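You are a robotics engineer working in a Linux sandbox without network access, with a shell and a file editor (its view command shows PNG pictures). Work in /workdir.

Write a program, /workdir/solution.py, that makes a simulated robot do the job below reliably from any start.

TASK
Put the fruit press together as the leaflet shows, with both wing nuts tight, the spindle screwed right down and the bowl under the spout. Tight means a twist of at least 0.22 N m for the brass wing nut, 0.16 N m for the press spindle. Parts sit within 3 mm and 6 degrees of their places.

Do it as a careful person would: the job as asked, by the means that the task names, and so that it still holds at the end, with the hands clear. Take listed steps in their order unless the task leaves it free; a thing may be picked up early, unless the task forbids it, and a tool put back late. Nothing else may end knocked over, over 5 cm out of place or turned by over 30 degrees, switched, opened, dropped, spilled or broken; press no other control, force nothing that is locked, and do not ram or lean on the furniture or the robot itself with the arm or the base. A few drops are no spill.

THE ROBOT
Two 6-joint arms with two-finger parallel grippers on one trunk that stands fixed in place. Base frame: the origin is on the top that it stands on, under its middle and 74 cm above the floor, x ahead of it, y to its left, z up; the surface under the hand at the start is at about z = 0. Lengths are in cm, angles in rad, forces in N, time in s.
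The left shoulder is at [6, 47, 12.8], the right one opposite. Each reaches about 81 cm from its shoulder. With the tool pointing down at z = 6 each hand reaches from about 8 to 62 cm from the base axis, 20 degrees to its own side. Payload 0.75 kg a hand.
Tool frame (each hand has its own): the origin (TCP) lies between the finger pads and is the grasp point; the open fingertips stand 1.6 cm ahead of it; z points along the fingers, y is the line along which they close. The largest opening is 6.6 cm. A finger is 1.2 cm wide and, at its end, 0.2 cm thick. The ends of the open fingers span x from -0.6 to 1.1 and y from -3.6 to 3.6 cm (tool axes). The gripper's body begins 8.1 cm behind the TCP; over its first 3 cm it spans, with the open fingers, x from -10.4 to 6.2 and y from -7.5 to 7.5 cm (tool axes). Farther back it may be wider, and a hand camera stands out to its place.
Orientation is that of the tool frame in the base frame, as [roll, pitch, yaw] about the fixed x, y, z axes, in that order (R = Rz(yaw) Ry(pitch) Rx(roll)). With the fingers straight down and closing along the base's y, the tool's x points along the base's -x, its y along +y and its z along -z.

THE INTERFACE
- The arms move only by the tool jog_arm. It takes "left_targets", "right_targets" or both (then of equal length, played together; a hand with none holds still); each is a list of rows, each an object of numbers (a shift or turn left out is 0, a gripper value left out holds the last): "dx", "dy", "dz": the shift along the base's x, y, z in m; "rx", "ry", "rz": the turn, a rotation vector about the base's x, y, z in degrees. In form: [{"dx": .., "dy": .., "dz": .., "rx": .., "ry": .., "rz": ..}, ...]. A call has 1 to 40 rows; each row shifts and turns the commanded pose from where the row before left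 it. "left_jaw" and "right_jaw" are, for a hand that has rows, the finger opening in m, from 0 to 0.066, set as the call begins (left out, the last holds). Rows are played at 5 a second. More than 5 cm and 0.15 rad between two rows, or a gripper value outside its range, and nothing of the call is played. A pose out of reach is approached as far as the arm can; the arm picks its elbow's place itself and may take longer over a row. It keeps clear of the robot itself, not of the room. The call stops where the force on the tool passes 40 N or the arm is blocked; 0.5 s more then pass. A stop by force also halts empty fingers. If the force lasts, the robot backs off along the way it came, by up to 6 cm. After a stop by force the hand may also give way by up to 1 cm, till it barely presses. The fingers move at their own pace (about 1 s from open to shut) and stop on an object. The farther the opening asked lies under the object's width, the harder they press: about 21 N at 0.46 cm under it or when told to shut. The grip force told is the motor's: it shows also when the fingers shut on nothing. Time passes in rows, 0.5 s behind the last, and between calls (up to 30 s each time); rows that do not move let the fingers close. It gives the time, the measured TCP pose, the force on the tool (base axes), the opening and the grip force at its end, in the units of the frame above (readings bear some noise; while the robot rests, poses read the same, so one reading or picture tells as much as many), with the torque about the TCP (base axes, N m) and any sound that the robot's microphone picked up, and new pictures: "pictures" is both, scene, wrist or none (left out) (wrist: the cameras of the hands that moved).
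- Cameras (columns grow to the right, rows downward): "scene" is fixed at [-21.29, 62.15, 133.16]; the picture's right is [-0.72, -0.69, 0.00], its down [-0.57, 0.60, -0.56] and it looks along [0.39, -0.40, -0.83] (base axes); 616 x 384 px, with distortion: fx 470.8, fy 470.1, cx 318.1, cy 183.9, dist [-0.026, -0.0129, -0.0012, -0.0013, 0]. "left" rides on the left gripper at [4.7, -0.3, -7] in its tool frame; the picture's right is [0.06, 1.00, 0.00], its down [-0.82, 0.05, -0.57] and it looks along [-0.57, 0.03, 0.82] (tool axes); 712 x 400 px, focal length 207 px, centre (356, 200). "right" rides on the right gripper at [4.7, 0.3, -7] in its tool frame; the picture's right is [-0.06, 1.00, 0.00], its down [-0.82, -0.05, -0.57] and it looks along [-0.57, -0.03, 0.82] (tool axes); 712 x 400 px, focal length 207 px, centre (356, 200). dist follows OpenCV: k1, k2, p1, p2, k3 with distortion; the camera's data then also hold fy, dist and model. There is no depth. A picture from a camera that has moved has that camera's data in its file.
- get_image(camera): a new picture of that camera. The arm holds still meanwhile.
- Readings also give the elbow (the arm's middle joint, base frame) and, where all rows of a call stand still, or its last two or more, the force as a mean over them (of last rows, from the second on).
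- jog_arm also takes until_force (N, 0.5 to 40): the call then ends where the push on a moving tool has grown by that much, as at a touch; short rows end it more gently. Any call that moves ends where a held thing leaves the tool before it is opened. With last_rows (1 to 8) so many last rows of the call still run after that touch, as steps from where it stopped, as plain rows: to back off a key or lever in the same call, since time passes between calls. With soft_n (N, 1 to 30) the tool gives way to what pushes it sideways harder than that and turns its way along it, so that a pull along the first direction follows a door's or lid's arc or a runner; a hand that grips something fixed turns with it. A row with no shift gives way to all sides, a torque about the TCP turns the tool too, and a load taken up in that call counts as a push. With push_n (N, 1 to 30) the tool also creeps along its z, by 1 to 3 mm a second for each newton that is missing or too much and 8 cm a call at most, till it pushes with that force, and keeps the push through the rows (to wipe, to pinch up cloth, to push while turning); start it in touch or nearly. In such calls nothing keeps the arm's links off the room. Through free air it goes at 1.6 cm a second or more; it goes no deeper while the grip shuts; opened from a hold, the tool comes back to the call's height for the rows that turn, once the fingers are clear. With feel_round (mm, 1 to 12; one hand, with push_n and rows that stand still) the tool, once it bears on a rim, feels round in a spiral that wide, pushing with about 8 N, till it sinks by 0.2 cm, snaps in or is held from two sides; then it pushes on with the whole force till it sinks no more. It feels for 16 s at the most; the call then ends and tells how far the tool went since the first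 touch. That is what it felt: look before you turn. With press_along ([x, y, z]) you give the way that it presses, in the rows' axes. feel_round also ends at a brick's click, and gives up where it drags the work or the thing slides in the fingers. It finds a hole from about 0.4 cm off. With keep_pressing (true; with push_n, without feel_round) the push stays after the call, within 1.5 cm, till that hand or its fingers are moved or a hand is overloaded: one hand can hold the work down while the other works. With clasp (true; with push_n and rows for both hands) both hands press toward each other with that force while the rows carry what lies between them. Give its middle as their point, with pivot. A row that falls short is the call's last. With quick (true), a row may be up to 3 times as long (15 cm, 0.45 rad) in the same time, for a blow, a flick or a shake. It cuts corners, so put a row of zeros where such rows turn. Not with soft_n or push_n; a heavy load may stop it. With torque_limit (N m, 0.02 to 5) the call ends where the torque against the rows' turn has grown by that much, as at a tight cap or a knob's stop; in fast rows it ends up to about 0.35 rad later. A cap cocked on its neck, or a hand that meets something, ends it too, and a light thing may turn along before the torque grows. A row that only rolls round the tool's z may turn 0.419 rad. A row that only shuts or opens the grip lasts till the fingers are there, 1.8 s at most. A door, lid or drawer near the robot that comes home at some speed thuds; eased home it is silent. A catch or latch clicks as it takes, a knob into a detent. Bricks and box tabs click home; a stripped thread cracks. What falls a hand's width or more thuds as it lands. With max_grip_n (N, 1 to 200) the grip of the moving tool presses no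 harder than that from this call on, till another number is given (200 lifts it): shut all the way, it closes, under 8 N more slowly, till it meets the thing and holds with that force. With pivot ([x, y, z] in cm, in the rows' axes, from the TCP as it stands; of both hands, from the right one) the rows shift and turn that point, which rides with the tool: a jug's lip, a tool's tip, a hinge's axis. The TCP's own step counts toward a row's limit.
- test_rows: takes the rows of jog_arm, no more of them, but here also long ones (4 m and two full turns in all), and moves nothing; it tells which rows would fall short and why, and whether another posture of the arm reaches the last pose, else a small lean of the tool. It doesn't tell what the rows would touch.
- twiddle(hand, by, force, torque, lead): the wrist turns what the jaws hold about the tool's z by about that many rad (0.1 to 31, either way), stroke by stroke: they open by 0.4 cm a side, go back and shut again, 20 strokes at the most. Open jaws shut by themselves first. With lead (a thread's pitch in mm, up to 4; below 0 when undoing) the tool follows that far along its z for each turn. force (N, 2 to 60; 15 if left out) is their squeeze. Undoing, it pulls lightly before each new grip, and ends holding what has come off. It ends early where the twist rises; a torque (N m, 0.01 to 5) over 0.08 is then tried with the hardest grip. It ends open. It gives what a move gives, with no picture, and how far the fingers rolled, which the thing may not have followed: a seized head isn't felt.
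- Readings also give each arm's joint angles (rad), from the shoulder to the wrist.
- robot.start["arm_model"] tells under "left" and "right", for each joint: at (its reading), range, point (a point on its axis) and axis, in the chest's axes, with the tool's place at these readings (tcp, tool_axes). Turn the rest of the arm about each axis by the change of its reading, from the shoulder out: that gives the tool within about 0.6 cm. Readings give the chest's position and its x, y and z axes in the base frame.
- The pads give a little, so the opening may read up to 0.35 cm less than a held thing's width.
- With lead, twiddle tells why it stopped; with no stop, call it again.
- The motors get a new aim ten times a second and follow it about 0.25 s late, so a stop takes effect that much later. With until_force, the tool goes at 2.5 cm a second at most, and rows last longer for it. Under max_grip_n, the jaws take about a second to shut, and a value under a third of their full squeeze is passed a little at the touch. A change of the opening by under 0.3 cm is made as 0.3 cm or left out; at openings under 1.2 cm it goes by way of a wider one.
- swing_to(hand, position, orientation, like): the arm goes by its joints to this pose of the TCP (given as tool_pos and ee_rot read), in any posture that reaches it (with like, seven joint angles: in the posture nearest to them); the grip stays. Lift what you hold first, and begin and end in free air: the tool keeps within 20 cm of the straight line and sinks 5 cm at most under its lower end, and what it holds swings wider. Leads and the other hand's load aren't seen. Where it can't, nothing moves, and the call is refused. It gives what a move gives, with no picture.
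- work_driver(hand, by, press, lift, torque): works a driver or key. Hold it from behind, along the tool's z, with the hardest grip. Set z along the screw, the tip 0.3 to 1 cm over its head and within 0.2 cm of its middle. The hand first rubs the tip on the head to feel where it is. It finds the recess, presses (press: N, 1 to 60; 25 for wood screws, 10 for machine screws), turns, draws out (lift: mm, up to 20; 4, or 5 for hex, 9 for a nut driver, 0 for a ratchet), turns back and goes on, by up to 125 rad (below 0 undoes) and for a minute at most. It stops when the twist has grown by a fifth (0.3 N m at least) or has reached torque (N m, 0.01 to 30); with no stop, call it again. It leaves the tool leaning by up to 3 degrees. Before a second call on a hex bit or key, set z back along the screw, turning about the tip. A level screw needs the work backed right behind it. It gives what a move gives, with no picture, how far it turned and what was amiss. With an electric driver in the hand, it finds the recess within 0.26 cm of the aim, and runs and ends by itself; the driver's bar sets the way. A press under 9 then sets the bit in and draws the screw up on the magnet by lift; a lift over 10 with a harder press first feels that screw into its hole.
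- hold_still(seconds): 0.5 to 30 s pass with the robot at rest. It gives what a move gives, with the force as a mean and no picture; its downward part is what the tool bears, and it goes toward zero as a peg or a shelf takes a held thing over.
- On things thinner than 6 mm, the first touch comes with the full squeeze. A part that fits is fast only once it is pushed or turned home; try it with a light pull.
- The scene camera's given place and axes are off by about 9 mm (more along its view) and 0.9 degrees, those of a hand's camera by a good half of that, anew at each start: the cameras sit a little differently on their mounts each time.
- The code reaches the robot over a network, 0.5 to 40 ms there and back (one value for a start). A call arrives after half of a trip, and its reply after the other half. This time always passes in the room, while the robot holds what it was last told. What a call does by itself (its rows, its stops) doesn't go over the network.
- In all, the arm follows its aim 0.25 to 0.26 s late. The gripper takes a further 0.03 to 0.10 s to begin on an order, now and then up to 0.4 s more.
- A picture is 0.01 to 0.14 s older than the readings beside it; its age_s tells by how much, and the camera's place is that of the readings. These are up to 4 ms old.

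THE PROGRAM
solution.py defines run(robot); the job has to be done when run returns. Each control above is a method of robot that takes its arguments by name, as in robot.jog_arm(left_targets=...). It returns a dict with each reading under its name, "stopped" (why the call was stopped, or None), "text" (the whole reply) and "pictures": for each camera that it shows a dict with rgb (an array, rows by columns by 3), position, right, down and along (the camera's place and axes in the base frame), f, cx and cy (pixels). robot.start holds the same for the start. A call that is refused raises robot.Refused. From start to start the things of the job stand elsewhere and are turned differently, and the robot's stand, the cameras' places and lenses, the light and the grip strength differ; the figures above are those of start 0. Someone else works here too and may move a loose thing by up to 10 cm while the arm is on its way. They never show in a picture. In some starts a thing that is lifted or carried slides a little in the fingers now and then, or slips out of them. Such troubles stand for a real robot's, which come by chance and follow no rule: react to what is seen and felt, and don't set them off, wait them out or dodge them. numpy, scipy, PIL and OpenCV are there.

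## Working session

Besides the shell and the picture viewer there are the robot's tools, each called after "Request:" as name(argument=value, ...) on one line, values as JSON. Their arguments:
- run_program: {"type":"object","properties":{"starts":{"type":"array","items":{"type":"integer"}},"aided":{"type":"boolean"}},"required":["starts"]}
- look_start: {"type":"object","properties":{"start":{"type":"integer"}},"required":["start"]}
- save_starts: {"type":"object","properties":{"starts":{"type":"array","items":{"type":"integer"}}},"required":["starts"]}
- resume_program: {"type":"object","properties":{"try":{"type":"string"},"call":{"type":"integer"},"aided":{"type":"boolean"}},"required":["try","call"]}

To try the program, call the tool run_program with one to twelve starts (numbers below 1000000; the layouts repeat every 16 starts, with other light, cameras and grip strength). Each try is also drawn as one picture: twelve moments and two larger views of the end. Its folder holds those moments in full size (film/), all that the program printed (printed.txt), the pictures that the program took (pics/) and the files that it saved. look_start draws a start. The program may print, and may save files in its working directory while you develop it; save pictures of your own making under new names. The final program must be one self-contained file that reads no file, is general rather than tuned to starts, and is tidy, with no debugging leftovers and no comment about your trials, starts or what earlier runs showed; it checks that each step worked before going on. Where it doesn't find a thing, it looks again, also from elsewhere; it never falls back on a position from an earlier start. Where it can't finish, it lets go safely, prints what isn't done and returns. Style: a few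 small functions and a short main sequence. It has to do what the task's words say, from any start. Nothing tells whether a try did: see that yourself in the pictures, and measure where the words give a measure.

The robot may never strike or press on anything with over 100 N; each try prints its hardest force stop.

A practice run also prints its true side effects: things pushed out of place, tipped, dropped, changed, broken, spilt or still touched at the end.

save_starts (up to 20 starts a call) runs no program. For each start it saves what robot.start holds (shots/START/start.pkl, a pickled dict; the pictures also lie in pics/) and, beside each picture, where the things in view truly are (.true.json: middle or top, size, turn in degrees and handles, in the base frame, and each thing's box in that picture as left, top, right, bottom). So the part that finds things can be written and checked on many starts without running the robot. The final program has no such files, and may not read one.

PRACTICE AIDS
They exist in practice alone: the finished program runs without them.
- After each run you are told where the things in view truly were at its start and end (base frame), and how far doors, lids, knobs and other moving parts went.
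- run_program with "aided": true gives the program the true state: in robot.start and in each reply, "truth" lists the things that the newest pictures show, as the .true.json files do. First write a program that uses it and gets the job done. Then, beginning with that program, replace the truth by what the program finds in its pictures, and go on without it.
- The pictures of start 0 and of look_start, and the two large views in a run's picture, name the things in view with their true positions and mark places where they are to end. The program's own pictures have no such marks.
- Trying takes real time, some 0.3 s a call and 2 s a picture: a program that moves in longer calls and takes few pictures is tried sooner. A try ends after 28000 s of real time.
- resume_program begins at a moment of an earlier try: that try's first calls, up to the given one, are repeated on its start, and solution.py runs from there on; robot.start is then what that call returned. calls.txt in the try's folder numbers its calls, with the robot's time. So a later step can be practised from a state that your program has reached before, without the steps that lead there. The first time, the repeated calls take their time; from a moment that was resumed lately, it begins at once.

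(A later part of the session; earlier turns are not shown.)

```bash
cd /workdir/dev; cat arm.py plan.py
```

```text
from parts import *

# ---------------------------------------------------------------- the arms

DOWN = pose(R=np.diag([-1.0, 1, -1]))
UPPER, CRANK = np.hypot(5.955, 30), np.arctan2(5.955, 30)
FORE, HAND, REACH = 30.0, 19.97, 59.7
LOW, HIGH = np.array([-2.9, -1.3, 0.3, -2.4, 0.2, -2.95]), np.array([2.9, 1.17, 2.75, 2.4, 2.14, 2.95])
BAND = np.radians([0.28, 0.5, 0.45, 0.1, 0.06, 0.3])
DROOP = np.radians([0, -0.45, 0, 0, -1, 0])
FELL_SHORT = 'the arm fell short'
CAL_SIGMA = np.r_[np.radians([0.7, 0.8, 0.8, 3.5, 3.5, 3.5]), 0.3, 0.3, 0.5, [0.006] * 3, 1, 1, 1, 0.01, 0.01]


def spin(axis, a):
    """Turns about y (1) or z (2) by an array of angles."""
    T = np.tile(np.eye(4), np.shape(a) + (1, 1))
    i, j = (axis + 1) % 3, (axis + 2) % 3
    T[..., i, i] = T[..., j, j] = np.cos(a)
    T[..., j, i], T[..., i, j] = np.sin(a), -np.sin(a)
    return T


def aimed(p, yaw, tilt=0.0):
    """The tool at p with its camera facing yaw, the fingers leaning that way by tilt."""
    return at(*p, yaw) @ turn('y', -tilt) @ DOWN


def links(shoulder, q):
    """The frames of the upper arm, the forearm and the tool."""
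    q = np.moveaxis(q, -1, 0)
    upper = pose(shoulder) @ spin(2, q[0]) @ spin(1, q[1])
    fore = upper @ at(5.955, 0, 30) @ spin(1, q[2])
    return upper, fore, fore @ at(z=FORE) @ spin(2, q[3]) @ spin(1, q[4]) @ spin(2, q[5]) @ at(z=HAND)


def joints(shoulder, T):
    """The joint angles for tool poses; the arm is straight where they lie too far."""
    w = np.moveaxis(T[..., :3, 3] - HAND * T[..., :3, 2] - shoulder, -1, 0)
    out = np.hypot(w[0], w[1])
    bend = np.arccos(np.clip((out ** 2 + w[2] ** 2 - UPPER ** 2 - FORE ** 2) / (2 * UPPER * FORE), -1, 1))
    waist = np.arctan2(w[1], w[0])
    lift = np.arctan2(out, w[2]) - np.arctan2(FORE * np.sin(bend), UPPER + FORE * np.cos(bend))
    M = spin(1, -lift - bend) @ spin(2, -waist) @ T
    return np.stack([waist, lift - CRANK, bend + CRANK, np.arctan2(M[..., 1, 2], M[..., 0, 2]),
                     np.arccos(np.clip(M[..., 2, 2], -1, 1)), np.arctan2(M[..., 2, 1], -M[..., 2, 0])], -1)


def span(q):
    return np.sqrt(UPPER ** 2 + FORE ** 2 + 2 * UPPER * FORE * np.cos(q[..., 2] - CRANK))


def reachable(q, spare=0.0):
    return ((q > LOW + 0.08 * spare) & (q < HIGH - 0.08 * spare)).all(-1) & (span(q) < REACH - spare)


class Mishap(Exception):
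    """Something went otherwise than planned."""


class Gone(Mishap):
    """A thing isn't where it was expected."""


class Link:
    """The robot with its newest reply."""

    def __init__(self, robot):
        self.robot, self.reply = robot, robot.start

    def jog(self, **arguments):
        try:
            self.reply = self.robot.jog_arm(**arguments)
        except self.robot.Refused as refusal:
            raise Mishap(f'a move was refused: {refusal}') from refusal
        return self.reply


class Arm:
    """One arm. Its readings are corrected by cal: joint offsets, camera mount, base shift and sag."""

    def __init__(self, link, name):
        start = link.reply
        self.link, self.name, self.side = link, name, 1 if name == 'left' else -1
        self.shoulder = np.add(start['chest position'], start['arm_model'][name]['point'][1])
        self.mount = inv(self.reading()) @ View(start['pictures'][name]).T
        self.cal, self.slack = np.zeros(len(CAL_SIGMA)), np.zeros(6)
        self.aim = pose(self.reading()[:3, 3]) @ DOWN
        self.held = self.grip = self.grasp = None
        self.greens, self.sightings = [], []

    def reading(self):
        turned = Rotation.from_euler('xyz', self.link.reply[self.name + '_ee_rot'])
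        return pose(self.link.reply[self.name + '_tool_pos'], turned.as_matrix())

    @property
    def q(self):
        return joints(self.shoulder, self.reading())

    @property
    def width(self):
        return self.link.reply[self.name + '_gripper_width']

    @property
    def holds(self):
        return self.width > 0.5

    @property
    def force(self):
        return np.array(self.link.reply[self.name + '_force'])

    @property
    def tool(self):
        return self.place(self.q)

    def error(self, q, cal):
        fore = np.sin(q[..., 1] + q[..., 2])
        sag = np.zeros(q.shape)
        sag[..., 1], sag[..., 2] = cal[15] * (np.sin(q[..., 1] + CRANK) + 0.7 * fore - 1), cal[16] * (fore - 1)
        return cal[:6] + sag

    def place(self, q, cal=None):
        """Where the tool truly is at these joint readings."""
        cal = self.cal if cal is None else cal
        return links(self.shoulder + cal[12:15], q + self.error(q, cal))[2]

    def camera(self, q, cal=None):
        cal = self.cal if cal is None else cal
        return self.place(q, cal) @ self.mount @ nudge(cal[6:12])

    def solve(self, T):
        """The joint readings at which the tool is truly at T."""
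        q = joints(self.shoulder + self.cal[12:15], T)
        return q - self.error(q, self.cal)

    def look(self):
        self.play([], pictures='wrist')
        return self.view()

    def view(self):
        """The picture of the newest reply."""
        view = View(self.link.reply['pictures'][self.name])
        view.arm, view.q, view.width = self, self.q, self.width
        tint = view.tints()[::4, ::4]
        table = (abs(tint[..., 0] + tint[..., 1] + 0.35) < 0.1) & (abs(tint[..., 0] + 0.11) < 0.17) & (tint[..., 2] > 4)
        if table.sum() > 500:
            self.greens.append(np.median(tint[table], 0))
        view.paint(np.median(self.greens or [(-0.11, -0.25, 4.9)], 0))
        self.mask(view)
        return view

    def mask(self, view):
        """Blind a view where the fingers show."""
        view.T, blind = self.mount @ nudge(self.cal[6:12]), np.zeros_like(view.blind)
        bulge = np.array([[x, y, z] for x, z in ((1.9, -3), (-2.4, -5.3), (-2.6, -6.8)) for y in (0.5, 14)])
        for side in (-1, 1):
            for section in (FINGER_TIP, bulge):
                uv = view.pixels((np.r_[FINGER_ROOT, section] + [0, view.width / 2, 0]) * [1, side, 1])
                cv2.fillConvexPoly(blind, cv2.convexHull(np.rint(uv).astype(np.int32)), 1)
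        view.T, view.blind = self.camera(view.q), cv2.dilate(blind, np.ones((7, 7), np.uint8))

    def play(self, path, hold=1, jaw=None, **options):
        """Run through joint readings, one a row, leading each joint by its friction's dead band."""
        slack, run, aims = self.slack, np.zeros(6), [self.q + self.slack]
        droop = DROOP + 0.85 * np.clip(joints(self.shoulder, self.aim) - aims[0] - DROOP, -0.06, 0.06)
        for q, last in zip(path, [self.q, *path]):
            slack = np.clip(slack + 25 * (q - last), -BAND, BAND)
            run = np.where(run * (q - last) < 0, 0, run) + q - last
            aims.append(q + slack)
        poses = links(self.shoulder, np.array(aims) + droop)[2]
        rows = []
        for a, b in zip(poses, poses[1:]):
            shift, turned = b[:3, 3] - a[:3, 3], step_of(b @ inv(a))[3:]
            n = int(max(np.linalg.norm(shift) / 4.9, np.linalg.norm(turned) / 0.148)) + 1
            rows += [dict(zip(('dx', 'dy', 'dz', 'rx', 'ry', 'rz'),
                              np.r_[shift / 100 / n, np.degrees(turned) / n].tolist()))] * n
        rows += [{}] * hold
        if jaw is not None:
            options[self.name + '_jaw'] = float(np.clip(jaw, 0, 6.6)) / 100
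        for k in range(0, len(rows), 40):
            reply = self.link.jog(**{self.name + '_targets': rows[k:k + 40]}, **options)
            if reply['stopped'] or 'out of reach' in reply['text']:
                self.slack, self.aim = slack, links(self.shoulder, self.q + slack + DROOP)[2]
                return reply['stopped'] or FELL_SHORT
        self.slack = np.where(abs(run) > 1.5 * BAND, slack, np.clip(aims[-1] - self.q, -BAND, BAND))
        self.aim = poses[-1]

    def spaced(self, way, pace):
        """Points along a way in joint space, one a row, with a gentle start and end."""
        way = np.array(way)
        fine = np.vstack([np.linspace(a, b, 12, endpoint=False) for a, b in zip(way, way[1:])] + [way[-1:]])
        T = links(self.shoulder, fine)[2]
        turned = Rotation.from_matrix(T[1:, :3, :3] @ T[:-1, :3, :3].transpose(0, 2, 1)).magnitude()
        length = np.r_[0, np.maximum(np.linalg.norm(np.diff(T[:, :3, 3], axis=0), axis=1) / pace,
                                     turned / min(0.13, 0.05 * pace)).cumsum()]
        n = int(length[-1]) + 1
        steps = np.minimum(1, 0.4 * np.minimum(np.arange(n + 2) + 1, n + 2 - np.arange(n + 2))) if n > 2 else np.ones(n)
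        marks = steps.cumsum() / steps.sum() * length[-1]
        return np.array([np.interp(marks, length, column) for column in fine.T]).T

    def sweep(self, way, pace=4.0, **options):
        return self.play(self.spaced([self.q, *way], pace), **options)

    def line(self, T, start=None):
        """The joint readings along a straight line to T."""
        start = self.tool if start is None else start
        shift, turned = T[:3, 3] - start[:3, 3], step_of(T @ inv(start))[3:]
        n = int(max(np.linalg.norm(shift) / 0.7, np.linalg.norm(turned) / 0.08)) + 1
        return self.solve(np.array([pose(start[:3, 3] + s * shift, nudge(np.r_[0, 0, 0, s * turned])[:3, :3]
                                         @ start[:3, :3]) for s in np.linspace(0, 1, n + 1)[1:]]))

    def slide(self, T, pace=1.0, **options):
        return self.sweep(self.line(T), pace, **options)

    def reach(self, T, pace):
        """Slide to T, making up for what friction holds back; False if something is in the way."""
        way = unit((T - self.tool)[:3, 3])
        for _ in range(3):
            stopped = self.slide(T, pace)
            if (T - self.tool)[:3, 3] @ way < 0.45:
                return True
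            if stopped or self.force @ way < -7:
                break
        return False

    def settle(self, T, point=(0, 0, 1.2), within=0.05, tries=4, lever=3):
        """Creep till a point of the tool is where T has it, sparing joints that would have to turn round.

        Returns how far it stays off. Where something is in the way, the arm isn't pushed on."""
        def miss(q):
            now = self.place(q)
            return np.r_[(put(T, point) - put(now, point)) * [1, 1, 0.3], step_of(T @ inv(now))[3:] * [3, 3, lever]]

        for _ in range(tries):
            q, wish = self.q, self.solve(T) - self.q
            if np.linalg.norm(miss(q)[:3]) < within and abs(wish).max() < 0.012 or np.linalg.norm(self.force) > 17:
                break
            free = (wish * self.slack > 0) | (abs(wish) > BAND)
            free[3:5] = True
            slopes = np.array([miss(q) - miss(q + 1e-4 * e) for e in np.eye(6)[free]]).T / 1e-4
            step = np.zeros(6)
            step[free] = np.linalg.solve(slopes.T @ slopes + np.eye(free.sum()), slopes.T @ miss(q))
            if self.play([q + step * ((step * self.slack > 0) | (abs(wish) > BAND) | (BAND < 0.002))], hold=2):
                break
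        return np.linalg.norm(put(T, point) - put(self.tool, point))
import itertools
from collections import namedtuple
from sight import *
from scipy.sparse.csgraph import dijkstra

# ---------------------------------------------------------------- keeping clear


class Room:
    """A map of heights that tells how near a point comes to anything."""
    CELL, CORNER = 0.2, np.array([-20.0, -100.0])
    STEPS = np.array([0, 1, 2, 4, 6, 9, 13, 18, 25, 35])

    def __init__(self, bodies, extent):
        height = np.zeros((600, 1000), np.float32)
        for corners in sorted((put(T, s['corners']) for shape, T in bodies for s in shape.solids),
                              key=lambda c: c[:, 2].max()):
            ji = np.rint((corners[:, :2] - self.CORNER)[:, ::-1] / self.CELL * 16).astype(np.int32)
            cv2.fillConvexPoly(height, cv2.convexHull(ji), float(corners[:, 2].max()), shift=4)
        back, right = ((np.array([extent[0, 1] + 0.5, extent[1, 0] - 4]) - self.CORNER) / self.CELL).astype(int)
        height[back:], height[:, :max(right, 0)] = 200, 200
        layers = [height]
        for grow in np.diff(self.STEPS):
            layers.append(cv2.dilate(layers[-1], cv2.getStructuringElement(cv2.MORPH_ELLIPSE, (2 * grow + 1,) * 2)))
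        self.layers = np.stack(layers, -1)

    def gap(self, pts):
        ij = np.clip(np.rint((pts[..., :2] - self.CORNER) / self.CELL).astype(int), 0, [599, 999])
        above = pts[..., 2:].astype(np.float32) - self.layers[ij[..., 0], ij[..., 1]]
        return np.minimum(above, (self.STEPS * self.CELL + 0.05).astype(np.float32)).max(-1)


def lattice(xs, ys, zs, step):
    """Points on the faces of a box."""
    axes = [np.linspace(*s, int(np.ceil(abs(s[1] - s[0]) / step)) + 1) for s in (xs, ys, zs)]
    pts = np.stack(np.meshgrid(*axes), -1).reshape(-1, 3)
    return pts[((pts == pts.min(0)) | (pts == pts.max(0))).any(1)]


def finger_points(width):
    rim = [np.r_[s, (s + np.roll(s, 1, 0))[::2] / 2] for s in (FINGER_TIP + [0, 0, 0.15], FINGER_ROOT)]
    pts = np.vstack([rim[0] + share * (rim[1] - rim[0]) for share in (0, 0.1, 0.22, 0.36, 0.52, 0.72, 1)])
    pts = pts + [0, width / 2, 0]
    return np.r_[pts, pts * [1, -1, 1]]


def gripper_points(width):
    roots = lattice((-2.3, 3), (width / 2 + 0.6, width / 2 + 3.2), (-4.8, -7.5), 2.7)
    return np.r_[roots, roots * [1, -1, 1], lattice((-3.4, 6), (-7.4, 7.4), (-8.3, -11.5), 2.5),
                 lattice((-10.8, -4), (-2.7, 2.7), (-9.7, -14.5), 2.8), lattice((-3.5, 3.5), (-3.5, 3.5), (-14, -21), 3.6)]


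def clearance(room, arm, q, width, load=None):
    """How near the fingers, and the rest with what they hold, come to the room at these joint readings."""
    _, fore, tool = links(arm.shoulder + arm.cal[12:15], q + arm.error(q, arm.cal))

    def gap(T, pts):
        return room.gap(np.einsum('nij,kj->nki', T[:, :3, :3], pts) + T[:, None, :3, 3]).min(1)

    rest = np.minimum(gap(tool, gripper_points(width)) - 0.6, gap(fore, np.c_[np.zeros((6, 2)), 6 * np.arange(6)]) - 4)
    tips = gap(tool, finger_points(width))
    return np.minimum(tips, rest) if load is None else np.minimum(np.minimum(tips, rest), gap(tool, load))


def route(room, arm, goal, width, load):
    """A roomy way to the goal: joint readings, and the least clearance of each leg. None if there is none."""
    ends = np.array([arm.q, goal])
    nodes = [ends]
    for T in arm.place(ends):
        home = np.r_[unit((arm.shoulder - T[:3, 3])[:2]), 0]
        aside = np.cross(home, [0, 0, 1])
        shifts = [[0, 0, up] + back * home for up, back in ((2, 0), (5, 0), (10, 0), (4, 3), (9, 4), (14, 9), (20, 16))]
        shifts += [-d * T[:3, 2] for d in (3, 7, 13)] + [[0, 0, 2] + 3 * d for d in (aside, -aside, home, -home)]
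        nodes.append(arm.solve(np.array([pose(shift) @ T for shift in shifts])))
    nodes.append([[waist, -0.15, 1.45, 0, 1.5, roll] for waist, roll in ends[:, [0, 5]]])
    nodes = np.vstack(nodes)
    free = clearance(room, arm, nodes, width, load)
    nodes = nodes[(np.arange(len(nodes)) < 2) | reachable(nodes) & (free > 0.3)]
    length = np.linalg.norm((nodes[:, None] - nodes) * [45, 45, 35, 15, 20, 10], axis=2) + 1.5
    stretch = 40 * np.clip(span(nodes) - REACH + 1.5, 0, 2)
    cost, least = length + stretch + stretch[:, None], {}
    while True:
        before = dijkstra(cost, indices=0, return_predecessors=True)[1]
        way = [1]
        while way[0] > 0:
            way.insert(0, before[way[0]])
        if way[0] < 0:
            return None
        legs = list(zip(way, way[1:]))
        if all(leg in least for leg in legs):
            return [(nodes[b], least[a, b]) for a, b in legs]
        for a, b in set(legs) - set(least):
            gaps = clearance(room, arm, np.linspace(nodes[a], nodes[b], int(length[a, b] / 0.8) + 3), width, load)
            floor = min([0.3] + [free[k] - 0.1 for k in (a, b) if k < 2])
            least[a, b] = least[b, a] = gaps.min()
            crowding = 12 * np.mean(np.clip(1 - gaps / 3, 0, 1) ** 2)
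            cost[a, b] = cost[b, a] = cost[a, b] + length[a, b] * crowding if gaps.min() > floor else np.inf


# ---------------------------------------------------------------- choosing how to take a part

PAD = np.array([0.28, 0, 1.15])
TILTS = (-8, 0, 8, 16, 24, 32, 40, 48, 56)
Grip = namedtuple('Grip', 'T width opening cost')


def grips(low, yaws, width, opening, turns=(0,), tilts=TILTS, cost=0.0, rest=UPRIGHT, best=6, ease=25):
    """Tool poses in a part's frame that bring the fingertips down to the point low, the part lying as in rest."""
    found = []
    for turned, yaw, tilt in itertools.product(turns, yaws, tilts):
        p = np.add(low, [0, 0, 0.55 * np.cos(np.radians(tilt)) + 0.57 * abs(np.sin(np.radians(tilt)))])
        T = at(yaw=turned) @ inv(rest) @ aimed(p, yaw, tilt) @ pose(-PAD)
        found.append(Grip(T, width, opening, cost + ((tilt - best) / ease) ** 2))
    return found


GRIPS = dict(
    grid=grips((0, 0, 0.45), (0, 180), 1.4, 3.2),
    plate=grips((0, 0, 1.8), range(0, 360, 15), 3.14, 5.4),
    block=grips((0, 0, 0.5), range(0, 360, 90), 4.6, 6.4),
    stave=grips((0, 0, 6), (90, 270), 1.2, 2.6, ease=19) + grips((0, 0, 6.3), (0, 180), 4.4, 5.2, cost=1.5, ease=19)
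    + grips((0, 1.1, 6), (90, 270), 1.2, 2.6, (0, 180), cost=0.7, ease=19),
    hoop=grips((7.28, 0, 0.75), (90, 270), 1.15, 2.8, range(0, 360, 45), TILTS[:4]),
    beam=grips((0, 0, 0.25), (0, 180), 3, 4.8) + grips((3, 0, 0.25), (0, 180), 3, 4.8, (0, 180), cost=1.5),
    nut=grips((0, 0, 0.25), (0, 180), 1.84, 3.4),
    spindle=grips((0, 0, 5.1), (0, 180), 2.2, 3.8)
    + grips((-0.9, 0, 0.3), (180,), 1.4, 2.6, (0, 180), (-8, 0, 10, 20, 28, 36), 0, LYING, 28)
    + grips((-0.9, 0, 0.3), (0,), 1.4, 2.6, (0, 180), (8, 0, -10, -20, -28, -36), 0.5, LYING, -28)
    + sum((grips((2.2, y, 0.4), (90, 270), 1.2, 2.6, (0, 180), (-10, 5, 20), 4, LYING) for y in (-2.2, 2.2)), []),
    bowl=grips((0, 0, 1.4), range(0, 360, 15), 5.5, 6.6))
LIFT = dict(grid=2, plate=2, block=1.5, stave=3, hoop=2, beam=3.8, nut=1.2, spindle=1.5, bowl=0.5)
BACK = 2.8
Fall = namedtuple('Fall', 'rest righted grips')


def tipped(kind, deg, yaw):
    """How a thing, turned by yaw, stands on the table when it is tipped by so many degrees toward x."""
    T = turn('y', deg) @ turn('z', yaw)
    corners = put(T, SHAPES[kind].corners)
    return pose([*(corners.min(0) + corners.max(0))[:2] / -2, -corners[:, 2].min()]) @ T


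def fall(kind, deg, yaw, heights, width, opening, left=0):
    """A way to lie fallen over, the pose from which the thing stands again, and its grips at heights along it.

    The steep grips at the first height swing it up; the others only carry it."""
    rest = tipped(kind, deg, yaw)
    z = max(0.15, put(rest, SHAPES[kind].corners)[:, 2].max() - 1.8)
    found = [grips((put(rest, (0, 0, height))[0], 0, z), (0, 180), width, opening, rest=rest, ease=40, cost=0.3 * k,
                   tilts=(0, 12, 24) + (42, 48, 52, 56) * (k == 0)) for k, height in enumerate(heights)]
    return Fall(rest, tipped(kind, left, yaw), sum(found, []))


def rolled(deg, left, lows, width, opening):
    """A way for the beam to lie rolled over, the pose from which it rolls back, and its grips at the points lows."""
    rest = tipped('beam', deg, 90)
    found = [grips(low, (90, 270), width, opening, rest=rest, tilts=(0, 12, 24)) for low in lows]
    return Fall(rest, tipped('beam', left, 90), sum(found, []))


FALLS = dict(beam=[rolled(90, 45, [(-0.43, y, 1.6) for y in (-2.6, 2.6)], 1.35, 2.6),
                   rolled(180, 125, [(0, 0, 1.1)], 3, 3.9)],
             stave=[fall('stave', 90, 0, (6, 4, 1.5, 7.2), 4.4, 5.6), fall('stave', 90, 90, (6, 4, 1, 7.2), 1.2, 2.6)],
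             block=[fall('block', 90, 0, [1.4], 4.6, 6)],
             nut=[fall('nut', 90, 90, [1.55], 4.46, 5.7), fall('nut', 126, 90, [1.55], 4.46, 5.7, 28)])


def effort(room, arm, kind, poses, chosen):
    """What it costs to hold a part at each pose (rows) by each chosen grip (columns); inf where it can't be done."""
    cost = np.full((len(poses), len(chosen)), np.inf)
    for k, grip in enumerate(chosen):
        tools = np.array(poses) @ grip.T
        q = arm.solve(np.stack([tools, at(z=LIFT[kind]) @ tools, tools @ at(z=-BACK)]))
        ok = reachable(q, 0.3).all(0) & (tools[:, 2, 2] < 0.05)
        if ok.any():
            q = q[:, ok]
            gap = [clearance(room, arm, row, grip.opening) for row in q]
            strain = np.clip(span(q).max(0) - REACH + 3, 0, 3) ** 2 / 6 + np.clip(abs(q[0, :, 5]) - 1.9, 0, 1)
            crowding = 2 * np.clip(1 - np.minimum(gap[1], gap[2]) / 1.5, 0, 1) ** 2
            hand = np.einsum('nij,kj->nki', tools[ok, :3, :3], gripper_points(grip.opening)) + tools[ok, None, :3, 3]
            cramp = 2.5 * np.clip(13.5 - np.linalg.norm(hand - [*arm.shoulder[:2], 8], axis=2).min(1), 0, 3)
            cost[ok, k] = np.where(np.min(gap, 0) > 0.1, strain + crowding + cramp, np.inf)
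    return cost


def stopovers(room, shape, rest, yaws):
    """Poses on the table in front of the robot in which a thing can be set down with room round it."""
    free = cv2.distanceTransform((room.layers[..., 0] <= 0).astype(np.uint8), cv2.DIST_L2, 5) * room.CELL
    spots, pts, found = np.mgrid[12:50:1.5, -39:40:1.5].reshape(2, -1).T, part_points(shape), []
    for yaw in yaws:
        i, j = np.rint((spots[:, None] + put(at(yaw=yaw) @ rest, pts)[:, :2] - room.CORNER) / room.CELL).astype(int).T
        gap = free[i, j].min(0)
        merit = [np.minimum(gap, 7) - 0.12 * np.hypot(*((spots - (22, y)) * (1, 2)).T) for y in (0, -15, 15, -30, 30)]
        best = {np.where(gap > 1.5, m, -99).argmax() for m in merit}
        found += [at(*spots[k], 0, yaw) @ rest for k in best if gap[k] > 1.5]
    return found


def hops(room, arms, thing, chosen, goals, stops, shunned):
    """The cheapest way to one of the goals, by way of stops: its cost and its first arm, grip and pose's index."""
    poses = [thing.T, *goals, *stops]
    cost = np.hstack([effort(room, arm, thing.kind, poses, chosen) for arm in arms])
    extra = np.array([4 + grip.cost + sum(1.5 * (g.width == grip.width) + 3 * (abs(g.T - grip.T)[:3, :3].max() < 0.3)
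                                          for a, g in shunned if a is arm) for arm in arms for grip in chosen])
    total, before = dijkstra([(row + cost + extra).min(1) for row in cost], indices=0, return_predecessors=True)
    k = 1 + total[1:1 + len(goals)].argmin()
    best = total[k]
    while before[k] > 0:
        k = before[k]
    option = (cost[0] + cost[k] + extra).argmin()
    return best, arms[option // len(chosen)], chosen[option % len(chosen)], k - 1


def shoves(room, arms, thing):
    """Ways to push a thing over the table with the shut fingers: the room it gains, the arm and the tool's poses."""
    pts, middle = put(thing.T, part_points(thing.shape)), thing.middle
    ground = pts[:, 2].min()
    free = cv2.dilate((room.layers[..., 0] < ground + 0.4).astype(np.uint8), np.ones((7, 7), np.uint8))
    free = cv2.distanceTransform(free, cv2.DIST_L2, 5) * room.CELL
    for heading, length in itertools.product(range(0, 360, 15), (3, 7)):
        way = put(at(yaw=heading), (1, 0, 0))
        swept = pts + np.arange(1, length + 1)[:, None, None] * way
        gaps = free[tuple(np.rint((swept[..., :2] - room.CORNER) / room.CELL).astype(int).T)].min(0)
        behind = middle + way * (((pts - middle) @ way).min() - 1.1)
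        merit = min(gaps[-1], 8) - 0.1 * np.linalg.norm(middle + length * way - (25, 0, 0))
        for arm, yaw, tilt in itertools.product(arms, range(0, 360, 30), (0, 15, 30)) if gaps.all() else ():
            tools = [aimed((*(behind + on * way)[:2], ground + up), yaw, tilt) @ at(z=-1.5)
                     for on, up in ((0, 4.5), (0, 0.8), (length / 2, 0.8), (length + 1, 0.8))]
            q = arm.solve(np.array(tools))
            if reachable(q, 0.5).all() and clearance(room, arm, q, 0).min() > 0.15:
                yield merit - 0.2 * abs(q[0, 5]) - 0.02 * tilt, arm, tools
```

```bash
cd /workdir/dev; cat parts.py sight.py; cat exp.py exp_full.py build.py
```

```text
from eye import *

# ---------------------------------------------------------------- the parts, each standing on its own origin

BOARD, FLOOR, POCKET_TOP, POCKET_RING = 1.32, 6.4, 7.76, 6.81
POST, SHOULDER, STUD_TOP, MAT = 11.81, 16.51, 19.24, -12.78
OCTAGON = 1 / np.cos(np.pi / 8)


def press_solids():
    s = box(26.33, 27.76, 0, BOARD, BROWN, at(-3.255))
    s += rod(3.03, 3.03, 1.2, BOARD + 0.02, WOOD, at(MAT), n=32, rims=(0, 1))
    s += ring(8.69, 9.22, FLOOR, 7.4, RED, n=32, rims=(0, 1)) + rod(9.19, 9.22, 5.55, FLOOR, RED, n=32, rims=(1, 0))
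    s += box(2.71, 2.18, 5.65, 5.9, RED, at(-10.245))
    for side in (-1, 1):
        for k in range(8):
            pocket = at(yaw=22.5 + 45 * k) @ at(POCKET_RING)
            s += box(0.38, 3.35, FLOOR, POCKET_TOP, RED, pocket @ at(side * 0.88))
            s += box(1.28, 0.38, FLOOR, POCKET_TOP, RED, pocket @ at(0, side * 2.42))
        post = at(0, side * POST)
        s += rod(0.8, 0.8, 3, SHOULDER, STEEL, post) + rod(0.36, 0.36, SHOULDER, STUD_TOP, STEEL, post, 16, rims=(0, 1))
        s += rod(1.35, 1.47, BOARD, 2, RED, post, rims=(1, 0)) + rod(1.47, 0.95, 2, 3, RED, post, rims=(0, 0))
        s += box(2, 2.5, 6.2, 6.44, RED, at(0, side * 10.15)) + box(2.71, 0.35, 5.9, 6.94, RED, at(-10.245, side * 1.01))
        for x in (-15.03, 8.52):
            s += rod(0.47, 0.47, 1.2, 1.54, STEEL, at(x, side * 12.49), 12, rims=(0, 1), seams=False)
    return s


def bore(r, z0, z1, stuff, T=None, n=12):
    return rod(r, r, z0, z1 + 0.01, stuff, T, n, hollow=True, rims=(0, 1), seams=False)


def both(make):
    return make(np.eye(4)) + make(turn('z', 180))


WING = np.array([[0.86, 0.21], [2.23, 1.09], [2.23, 2.08], [1.41, 2.08], [0.86, 1.19]])
SLOTS = [at(x, y, 0.6) for x in (-6, -2, 2, 6) for y in (-3.3, 3.3)]
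SOLIDS = dict(
    press=press_solids(),
    grid=box(10.6, 1.38, 0.69, 1.56, WOOD) + both(lambda T: box(6.97, 1.38, 0.69, 1.56, WOOD, T @ at(0, 3.41))
                                                  + box(1.16, 8.8, 0, 0.69, WOOD, T @ at(2.41))),
    plate=rod(5.8, 5.8, 0, 1.17, WOOD, n=40) + rod(1.57, 1.57, 1.17, 3.8, RED),
    block=box(4.47, 4.47, 0.04, 2.38, BROWN),
    stave=box(1.2, 4.4, 0.12, 7.88, WOOD),
    hoop=ring(6.7 * OCTAGON, 7.85 * OCTAGON, 1.4, 1.7, BLACK, 8, 22.5, smooth=False)
    + ring(7.5 * OCTAGON, 7.85 * OCTAGON, 0, 1.4, BLACK, 8, 22.5, smooth=False, rims=(1, 0)),
    beam=box(27, 3, 0, 1.35, RED) + rod(1.45, 1.45, 1.35, 2.2, BRASS) + bore(0.89, 1.35, 2.2, BRASS, n=24)
    + both(lambda T: bore(0.46, 0, 1.35, RED, T @ at(POST))),
    nut=rod(0.92, 0.92, 0, 1.17, BRASS, n=20) + bore(0.43, 0, 1.17, BRASS)
    + both(lambda T: solid(np.c_[WING, [-0.25] * 5], np.c_[WING, [0.25] * 5], BRASS, T @ turn('x', 90))),
    spindle=rod(0.7, 0.7, 0, 4.95, STEEL, n=16, rims=(1, 0)) + rod(1.1, 1.1, 4.95, 7, STEEL)
    + rod(1.1, 0.9, 7, 7.2, STEEL, rims=(0, 1)) + rod(0.6, 0.6, -4.2, 4.2, BLACK, at(z=6.2) @ turn('y', 90), 16),
    bowl=rod(2.03, 2.63, 0, 0.87, CLAY, rims=(1, 0)) + rod(2.63, 2.77, 0.87, 1.98, CLAY, rims=(0, 0))
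    + rod(2.77, 2.8, 1.98, 3.3, CLAY, rims=(0, 1)) + rod(2.51, 2.51, 3, 3.31, STEEL, rims=(0, 1), seams=False),
    rack=box(17, 13.25, 0, 2.2, WOOD),
    stand=box(6, 6, 0, 3, WOOD) + box(1.6, 1.6, 0, 3.01, WOOD, hollow=True, rims=(0, 1), seams=False))
SOLIDS['leaflet'] = sum((box(18 - k / 2, 43, 0, k + 1, STEEL, at(9 + k / 4)) for k in range(27)), [])
SOLIDS['page'] = box(0.05, 42, 0, 29.7, STEEL, turn('y', 27))
SOLIDS['mast'] = rod(5, 5, 0, 150, BLACK, n=12) + both(lambda T: rod(9, 9, 0, 16, BLACK, at(4) @ T @ at(0, 47), 12))
SOLIDS['sheet'] = box(18, 42, 0, 0.3, STEEL, at(9))
SOLIDS['staves'] = SOLIDS['rack'] + sum((box(1.2, 4.4, 1.6, 8, WOOD, T) for T in SLOTS), [])
SHAPES = {name: Shape(solids) for name, solids in SOLIDS.items()}
TABLE = (Shape(box(400, 400, -1, 0, GREEN)), np.eye(4))


def seats(period, x=0.0, y=0.0, z=0.0, yaw=0.0):
    return [at(x, y, z, yaw + turned) for turned in range(0, 360, period)]


PLACES = dict(  # in the order of the leaflet: for each part its like poses in the press's frame
    grid=[seats(180, z=FLOOR, yaw=90)], plate=[seats(15, z=8)], block=[seats(90, z=11.8)],
    stave=[[at(yaw=22.5 + 45 * k) @ T for T in seats(180, POCKET_RING, z=FLOOR)] for k in range(8)],
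    hoop=[seats(45, z=13, yaw=22.5)], beam=[seats(180, z=SHOULDER, yaw=90)],
    nut=[seats(15, y=side * POST, z=18.65) for side in (-1, 1)], spindle=[seats(15, z=18.3)],
    bowl=[seats(15, MAT, z=BOARD)])

FINGER_TIP = np.array([[0.85, 0.02, 1.54], [0.85, 0.06, 1.54], [-0.29, 0.06, 1.54], [-0.29, 0.02, 1.54]])
FINGER_ROOT = np.array([[1.84, 0.42, -3], [1.84, 1.83, -3], [-1.77, 1.88, -3], [-1.77, 0.42, -3]])


def fingers(width):
    sections = [[((s + [0, width / 2, 0]) * [1, side, 1])[::side] for s in (FINGER_ROOT, FINGER_TIP)] for side in (1, -1)]
    return Shape(sum((solid(root, tip, BLACK, rims=(0, 1)) for root, tip in sections), []))


def part_points(shape):
    """Points all over the edges of a shape."""
    ends = shape.edges[shape.edges[:, 12] > 0, :6].reshape(-1, 2, 3)
    pts = np.vstack([shape.corners] + [np.linspace(a, b, int(np.linalg.norm(b - a) / 0.8) + 2) for a, b in ends])
    return pts[np.unique(np.rint(pts / 0.9), axis=0, return_index=True)[1]]


class Thing:
    def __init__(self, kind, T):
        self.kind, self.shape, self.T = kind, SHAPES[kind], T
        self.origin, self.placed = T, False

    @property
    def body(self):
        return self.shape, self.T

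    @property
    def middle(self):
        return put(self.T, (self.shape.corners.min(0) + self.shape.corners.max(0)) / 2)

    def covers(self, p):
        """Whether a point lies over or under this thing's bulk."""
        hull = cv2.convexHull(put(self.T, self.shape.corners)[:, :2].astype(np.float32))
        return cv2.pointPolygonTest(hull, (float(p[0]), float(p[1])), True) > -0.4
from arm import *
from scipy.optimize import least_squares, linprog
from scipy.spatial import Delaunay
from dbg import *  # dev

# ---------------------------------------------------------------- finding things


class Chart:
    """What views show of level planes over a window of the table, as seen from above."""

    def __init__(self, views, xs, ys, cell=0.3, known=(), level=0.0):
        self.views, self.cell, self.layers = views, cell, {}
        self.masked = [view.without(known, level + 0.3) for view in views]
        self.xy = np.moveaxis(np.mgrid[xs[0]:xs[1]:cell, ys[0]:ys[1]:cell], 0, -1)

    def layer(self, z):
        """The mean and the highest chances of each stuff at height z, and how well it was seen."""
        if z not in self.layers:
            pts = np.dstack([self.xy, np.full(self.xy.shape[:2], z)]).reshape(-1, 3)
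            total, top, seen = np.zeros((len(pts), 9), np.float32), np.zeros((len(pts), 9), np.float32), np.zeros(len(pts))
            for view in self.masked:
                uv, far = view.pixels(pts), np.linalg.norm(pts - view.T[:3, 3], axis=1)
                k = np.nonzero(view.shows(uv) & (far < 2.6 * (view.T[2, 3] - z)))[0]
                chance, weight = view.chance(uv[k]), (view.T[2, 3] - z) ** 2 * (6 / far[k]) ** 4
                total[k] += chance * weight[:, None]
                top[k], seen[k] = np.maximum(top[k], chance), seen[k] + weight
            mean = (total + 0.003) / (seen[:, None] + 0.01)
            self.layers[z] = [a.reshape(*self.xy.shape[:2], -1).astype(np.float32) for a in (mean, top, seen)]
        return self.layers[z]

    def stencil(self, shape, rest):
        """The heights and stuffs of a thing's upper faces, and a margin round it."""
        n = int((np.linalg.norm(put(rest, shape.corners)[:, :2], axis=1).max() + 2) / self.cell)
        xy = np.mgrid[-n:n + 1, -n:n + 1].reshape(2, -1).T * self.cell
        eye, rays = np.array([0, 0, 800.0]), unit(np.c_[xy, np.full(len(xy), -800)])
        far, stuff = shape.cast(put(inv(rest), eye), rays @ rest[:3, :3])
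        z, stuff = np.rint(800 + far * rays[:, 2] - 0.3).reshape(2 * n + 1, -1) + 0.3, stuff.reshape(2 * n + 1, -1)
        gap = cv2.distanceTransform((stuff == ANY).astype(np.uint8), cv2.DIST_L2, 3) * self.cell
        patches = [(h, s, (z == h) & (stuff == s)) for h, s in set(zip(z[stuff > 0], stuff[stuff > 0]))]
        return patches, (gap > 0.4) & (gap < 1.6)

    def search(self, shape, rest, yaws, count=3, around=(GREEN,), ground=0.0):
        """The likeliest poses of a thing that lies as in rest, with their scores."""
        patches, margin = self.stencil(shape, rest)
        shares = np.sqrt([p[2].sum() for p in patches])
        free = self.layer(ground)[1][..., around].max(-1)
        best, heading = np.zeros(free.shape), np.zeros(free.shape)
        for yaw in yaws:
            M = cv2.getRotationMatrix2D((len(margin) // 2,) * 2, yaw, 1)

            def cover(image, patch):
                patch = cv2.warpAffine(patch.astype(np.float32), M, margin.shape)
                return cv2.filter2D(image, -1, patch / patch.sum(), borderType=cv2.BORDER_CONSTANT)

            own = sum(share * np.sqrt(abs(cover(self.layer(z)[0][..., stuff], patch)))
                      for share, (z, stuff, patch) in zip(shares / shares.sum(), patches))
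            score = own ** 2 * (0.15 + 0.85 * cover(free, margin) ** 2)
            heading, best = np.where(score > best, yaw, heading), np.maximum(score, best)
        found = []
        for _ in range(count):
            i = np.unravel_index(best.argmax(), best.shape)
            found.append((best[i], at(*self.xy[i], 0, heading[i]) @ rest))
            best[np.linalg.norm(self.xy - self.xy[i], axis=2) < 3] = 0
        return found


def on_table(T, x):
    """T shifted over the table and turned about its upright."""
    return pose(T[:3, 3] + [x[0], x[1], 0], spin(2, x[2])[:3, :3] @ T[:3, :3])


def finger_terms(views, cals):
    terms = []
    for view in views:
        if not hasattr(view, 'bare'):
            view.bare, view.fingers = copy.copy(view), fingers(view.width)
            view.bare.blind = np.zeros_like(view.blind)
        terms.append((view.bare, view.arm.mount @ nudge(cals[view.arm][6:12]), view.fingers, np.eye(4), ()))
    return terms


def fit_mount(arm, views):
    """Find how the camera sits on the gripper from the outlines of the fingers."""
    def terms(x):
        return finger_terms(views, {arm: np.r_[np.zeros(6), x]})

    arm.cal[6:12], tally = adjust(terms, arm.cal[6:12], CAL_SIGMA[6:12], (24, 16, 10, 6, 4, 3))
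    for view in views:
        arm.mask(view)
    return tally[:, 1].sum() / tally[:, 0].sum()


def find_press(arms, views):
    """The rough pose of the press, and the arms' joint offsets that make all views agree on it."""
    marks = np.array([[0, 0, 7], [MAT, 0, BOARD], [-5, POST, BOARD], [-5, -POST, BOARD]])
    sights = []
    for view in views:
        chart = Chart([view], (5, 80), (-50, 50), 0.6)
        score, T = chart.search(SHAPES['press'], np.eye(4), range(-60, 61, 5), 1, (GREEN, RED))[0]
        uv = view.pixels(put(T, marks))
        if view.shows(uv[:2]).all() and view.chance(uv[:2], [RED, WOOD]).min() > 0.3:
            sights.append((view, uv, T, score))
    if any(sum(s[0].arm is arm for s in sights) < 1 for arm in arms):
        return None
    start = np.median([[*T[:2, 3], np.radians(yaw_of(T))] for _, _, T, _ in sights], 0)

    def misses(x):
        out = [(x[3:] / np.tile(CAL_SIGMA[:6], 2))]
        for view, uv, _, score in sights:
            k = 3 + 6 * arms.index(view.arm)
            view.T = view.arm.camera(view.q, np.r_[x[k:k + 6], view.arm.cal[6:]])
            out.append((view.pixels(put(on_table(np.eye(4), x), marks)) - uv).ravel() / 6)
        return np.concatenate(out)

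    x = least_squares(misses, np.r_[start, np.zeros(12)], loss='soft_l1', x_scale='jac').x
    for k, arm in enumerate(arms):
        arm.cal[:6] = x[3 + 6 * k:9 + 6 * k]
    return on_table(np.eye(4), x)


def calibrate(arms, views, things, reaches):
    """Fit the arms' errors and the places of things to all views at once."""
    n = len(CAL_SIGMA)
    pairs = [(view, k) for view in views for k, thing in enumerate(things)
             if np.linalg.norm(thing.T[:3, 3] - view.T[:3, 3]) < 55]
    hands = [view for arm in arms for view in [v for v in views if v.arm is arm][:4]]

    def terms(x):
        cals = {arm: x[k * n:(k + 1) * n] for k, arm in enumerate(arms)}
        bodies = [(thing.shape, on_table(thing.T, d)) for thing, d in zip(things, x[2 * n:].reshape(-1, 3))]
        cameras = {view: view.arm.camera(view.q, cals[view.arm]) for view in views}
        return [(view, cameras[view], *bodies[k], [TABLE, *bodies[:k], *bodies[k + 1:]])
                for view, k in pairs] + finger_terms(hands, cals)

    x = np.concatenate([arm.cal for arm in arms] + [np.zeros(3 * len(things))])
    x, tally = adjust(terms, x, np.r_[CAL_SIGMA, CAL_SIGMA, np.tile([3, 3, 0.2], len(things))], reaches)
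    for k, arm in enumerate(arms):
        arm.cal = x[k * n:(k + 1) * n]
    for view in views:
        view.arm.mask(view)
    for thing, d in zip(things, x[2 * n:].reshape(-1, 3)):
        thing.T = on_table(thing.T, d)
    return tally[:len(pairs), 1].sum() / tally[:len(pairs), 0].sum()


def fit(views, shape, T, sigma, others=(), pivot=None, reaches=(8, 5, 3, 3)):
    """A pose refined within sigma (along and about the axes of pivot), and the share of its edges that were seen."""
    pivot = pose(put(T, shape.corners.mean(0))) if pivot is None else pivot
    cameras, rest = [view.T for view in views], inv(pivot) @ T

    def terms(x):
        return [(view, camera, shape, pivot @ nudge(x) @ rest, [TABLE, *others]) for view, camera in zip(views, cameras)]

    x, tally = adjust(terms, np.zeros(6), sigma, reaches)
    return pivot @ nudge(x) @ rest, tally[:, 1].sum() / (tally[:, 0].sum() + 3)


def evidence(views, shape, T, others):
    """How much more (-1 to 1) the colours suit a thing at T than what would show there without it."""
    total, count = 0.0, 0.0
    for view in views:
        corners = np.clip(view.pixels(put(T, shape.corners)), 0, view.size)
        uv = np.stack(np.meshgrid(*np.linspace(corners.min(0), corners.max(0), 30).T), -1).reshape(-1, 2)
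        uv = uv[view.shows(uv)]
        (near, own), (far, behind) = (view.cast(bodies, view.rays(uv)) for bodies in ([(shape, T)], [TABLE, *others]))
        k = (near < far) & (own != behind)
        total += (view.chance(uv[k], own[k]) - view.chance(uv[k], behind[k])).sum()
        count += k.sum() + 0.1 * (near < far).sum()
    return total / (count + 20)


def nearest(views, p, count=4):
    seeing = [view for view in views if view.shows(view.pixels(p), 8)]
    return sorted(seeing, key=lambda view: np.linalg.norm(view.T[:3, 3] - p))[:count]


UPRIGHT, LYING = np.eye(4), at(-4, 0, 1.1) @ turn('y', 90) @ turn('z', 90)
RESTS = dict(  # how each thing may rest, the turn after which it looks the same, and the step of the search
    staves=[(UPRIGHT, 180, 5)], stave=[(UPRIGHT, 180, 10)],
    stand=[(UPRIGHT, 90, 10)], grid=[(UPRIGHT, 180, 10)], plate=[(UPRIGHT, 1, 1)],
    block=[(UPRIGHT, 90, 10)], hoop=[(UPRIGHT, 45, 5)], beam=[(UPRIGHT, 180, 3)], nut=[(UPRIGHT, 180, 15)],
    bowl=[(UPRIGHT, 1, 1)], spindle=[(LYING, 360, 10), (UPRIGHT, 180, 10)])
LEVELS = dict(press=(BOARD, BROWN), rack=(2.2, WOOD))
ON_TABLE, ROLLED = (1, 1, 0.001, 0.0001, 0.0001, 0.2), (1, 1, 0.001, 0.03, 0.03, 0.2)
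IN_SLOT, PROPPED = (0.1, 0.1, 0.03, 0.01, 0.01, 0.01), (0.6, 0.6, 0.6, 0.12, 0.12, 0.1)


def propped(thing, props):
    """The pose in which a thing, raised and leaned, would lie on the low props under it; None on even ground."""
    pts = put(thing.T, part_points(thing.shape))
    ground = np.zeros(len(pts))
    for corners in (put(prop.T, s['corners']) for prop in props for s in prop.shape.solids):
        if corners[:, 2].max() < 3.9:
            over = Delaunay(corners[:, :2]).find_simplex(pts[:, :2]) >= 0
            ground[over] = np.maximum(ground[over], corners[:, 2].max())
    if np.ptp(ground) < 0.3:
        return None
    plane = np.c_[np.ones(len(pts)), (pts - thing.middle)[:, :2]]
    z, a, b = linprog([1, 0, 0], -plane, pts[:, 2] - ground, bounds=[(None, None), (-0.4, 0.4), (-0.4, 0.4)]).x
    return pose(thing.middle) @ nudge(np.r_[0, 0, z, b, -a, 0]) @ pose(-thing.middle) @ thing.T


def find(kind, chart, known, falls=(), props=(), base=None):
    """The best sighting of a thing that isn't among the known ones, or None.

    It is sought on the table or on a base. It may also lie as in one of falls, or partly on one of props."""
    best, merit = None, 0.07
    others = [thing.body for thing in known]
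    level, stuff = LEVELS[base.kind] if base else (0.0, WOOD if kind == 'spindle' else GREEN)
    for rest, period, step in RESTS[kind] + [(rest, 360, min(10, RESTS[kind][0][2])) for rest in falls]:
        for score, T in chart.search(SHAPES[kind], at(z=level) @ rest, range(0, period, step), 6, (GREEN, stuff), level):
            guess = Thing(kind, T)
            under = [k for k in known if k.kind != 'stand' and k.covers(guess.middle)]
            if under != [base] * bool(base) or score < merit:
                continue
            views = nearest(chart.views, guess.middle)
            for T, play in ((T, ROLLED if kind == 'spindle' else ON_TABLE), (propped(guess, props), PROPPED)):
                T, support = (T, 0) if T is None else fit(views, guess.shape, T, play, others)
                if props and support > .3: note('  cand', kind, T[2, :3], score, support, evidence(views, guess.shape, T, others), Thing(kind, T).middle)  # dev
                if support > 0.32 and score * support ** 2 > merit and evidence(views, guess.shape, T, others) > 0.22:
                    best, merit = Thing(kind, T), score * support ** 2
    return best


def table_extent(views):
    """The spans of the green table top in x and y."""
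    chart = Chart(views, (-10, 95), (-95, 95), 0.6)
    green = cv2.erode((chart.layer(0.0)[1][..., GREEN] > 0.95).astype(np.uint8), np.ones((7, 7), np.uint8))
    xy = chart.xy[(green.sum(1) > 20)[:, None] & (green.sum(0) > 12)]
    return np.c_[xy.min(0) - 1.8, xy.max(0) + 1.8]


def find_leaflet(chart):
    """The pose of the leaflet's foot."""
    T = chart.search(SHAPES['sheet'], UPRIGHT, range(-30, 31, 2), 1)[0][1]
    views = nearest(chart.views, T[:3, 3], 5)
    fits = [fit(views, SHAPES['page'], T @ at(0, y), (1.5, 3, 0.001, 0.0001, 0.03, 0.06), pivot=T @ at(0, y),
                reaches=(20, 12, 6, 3)) for y in range(-12, 13, 4)]
    T = max(fits, key=lambda found: found[1])[0]
    return at(*T[:2, 3], 0, yaw_of(T))
from exp_full import run
from job import *
from rec import Rec
import traceback
def flow(b,until=None):
    for kind in PLACES:
        for i,place in enumerate(hardest_first(b,kind)):
            there=[t for t in b.all(kind) if t.placed and min(np.linalg.norm((b.press.T@T-t.T)[:2,3]) for T in place)<1.5]
            b.kind=kind
            if not there: install(b,kind,place); keep(b,kind+str(i)+'t'*(kind in THREADS))
        if kind==until: return
    b.go_home()
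def run(robot,start=None,until=None,before=None):
    pickle.dump(robot.start,open('start.pkl','wb')); robot=Rec(robot); D.out=open('notes.txt','w')
    if start: b=restore(robot,start)
    else: b=Bench(robot); D.link=b.link
    try:
        b.kind='survey'
        if not start: b.survey(); keep(b,'surveyed')
        if before: before(b)
        flow(b,until)
        print('done')
    except Exception as e:
        traceback.print_exc(file=D.out); note(b.link.reply['text'][:300]); print('FAIL',len(robot.log),b.kind,repr(e))
    robot.save()
"""joins the modules into one file: build.py OUT"""
import re,sys
HEAD=open('/workdir/dev/head.txt').read()
body=[]
for m in 'eye parts arm sight plan hands job main'.split():
    L=[l for l in open(f'/workdir/dev/{m}.py').read().split('\n') if not l.endswith('# dev') and not re.match(r'(from \S+ )?import ',l)]
    body.append('\n'.join(L).strip('\n'))
text=HEAD+'\n'+'\n\n\n'.join(body)+'\n'
text=re.sub(r'\n\n\n(# -{20})',r'\n\n\1',text)
text=re.sub(r'\n\n(# -{20})',r'\n\n\n\1',text).replace('import Rotation\n\n\n#','import Rotation\n\n#')
open(sys.argv[1],'w').write(text)
compile(text,'x','exec'); print(len(text.split('\n')),'lines; long:',sum(len(l)>120 for l in text.split('\n')))
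```

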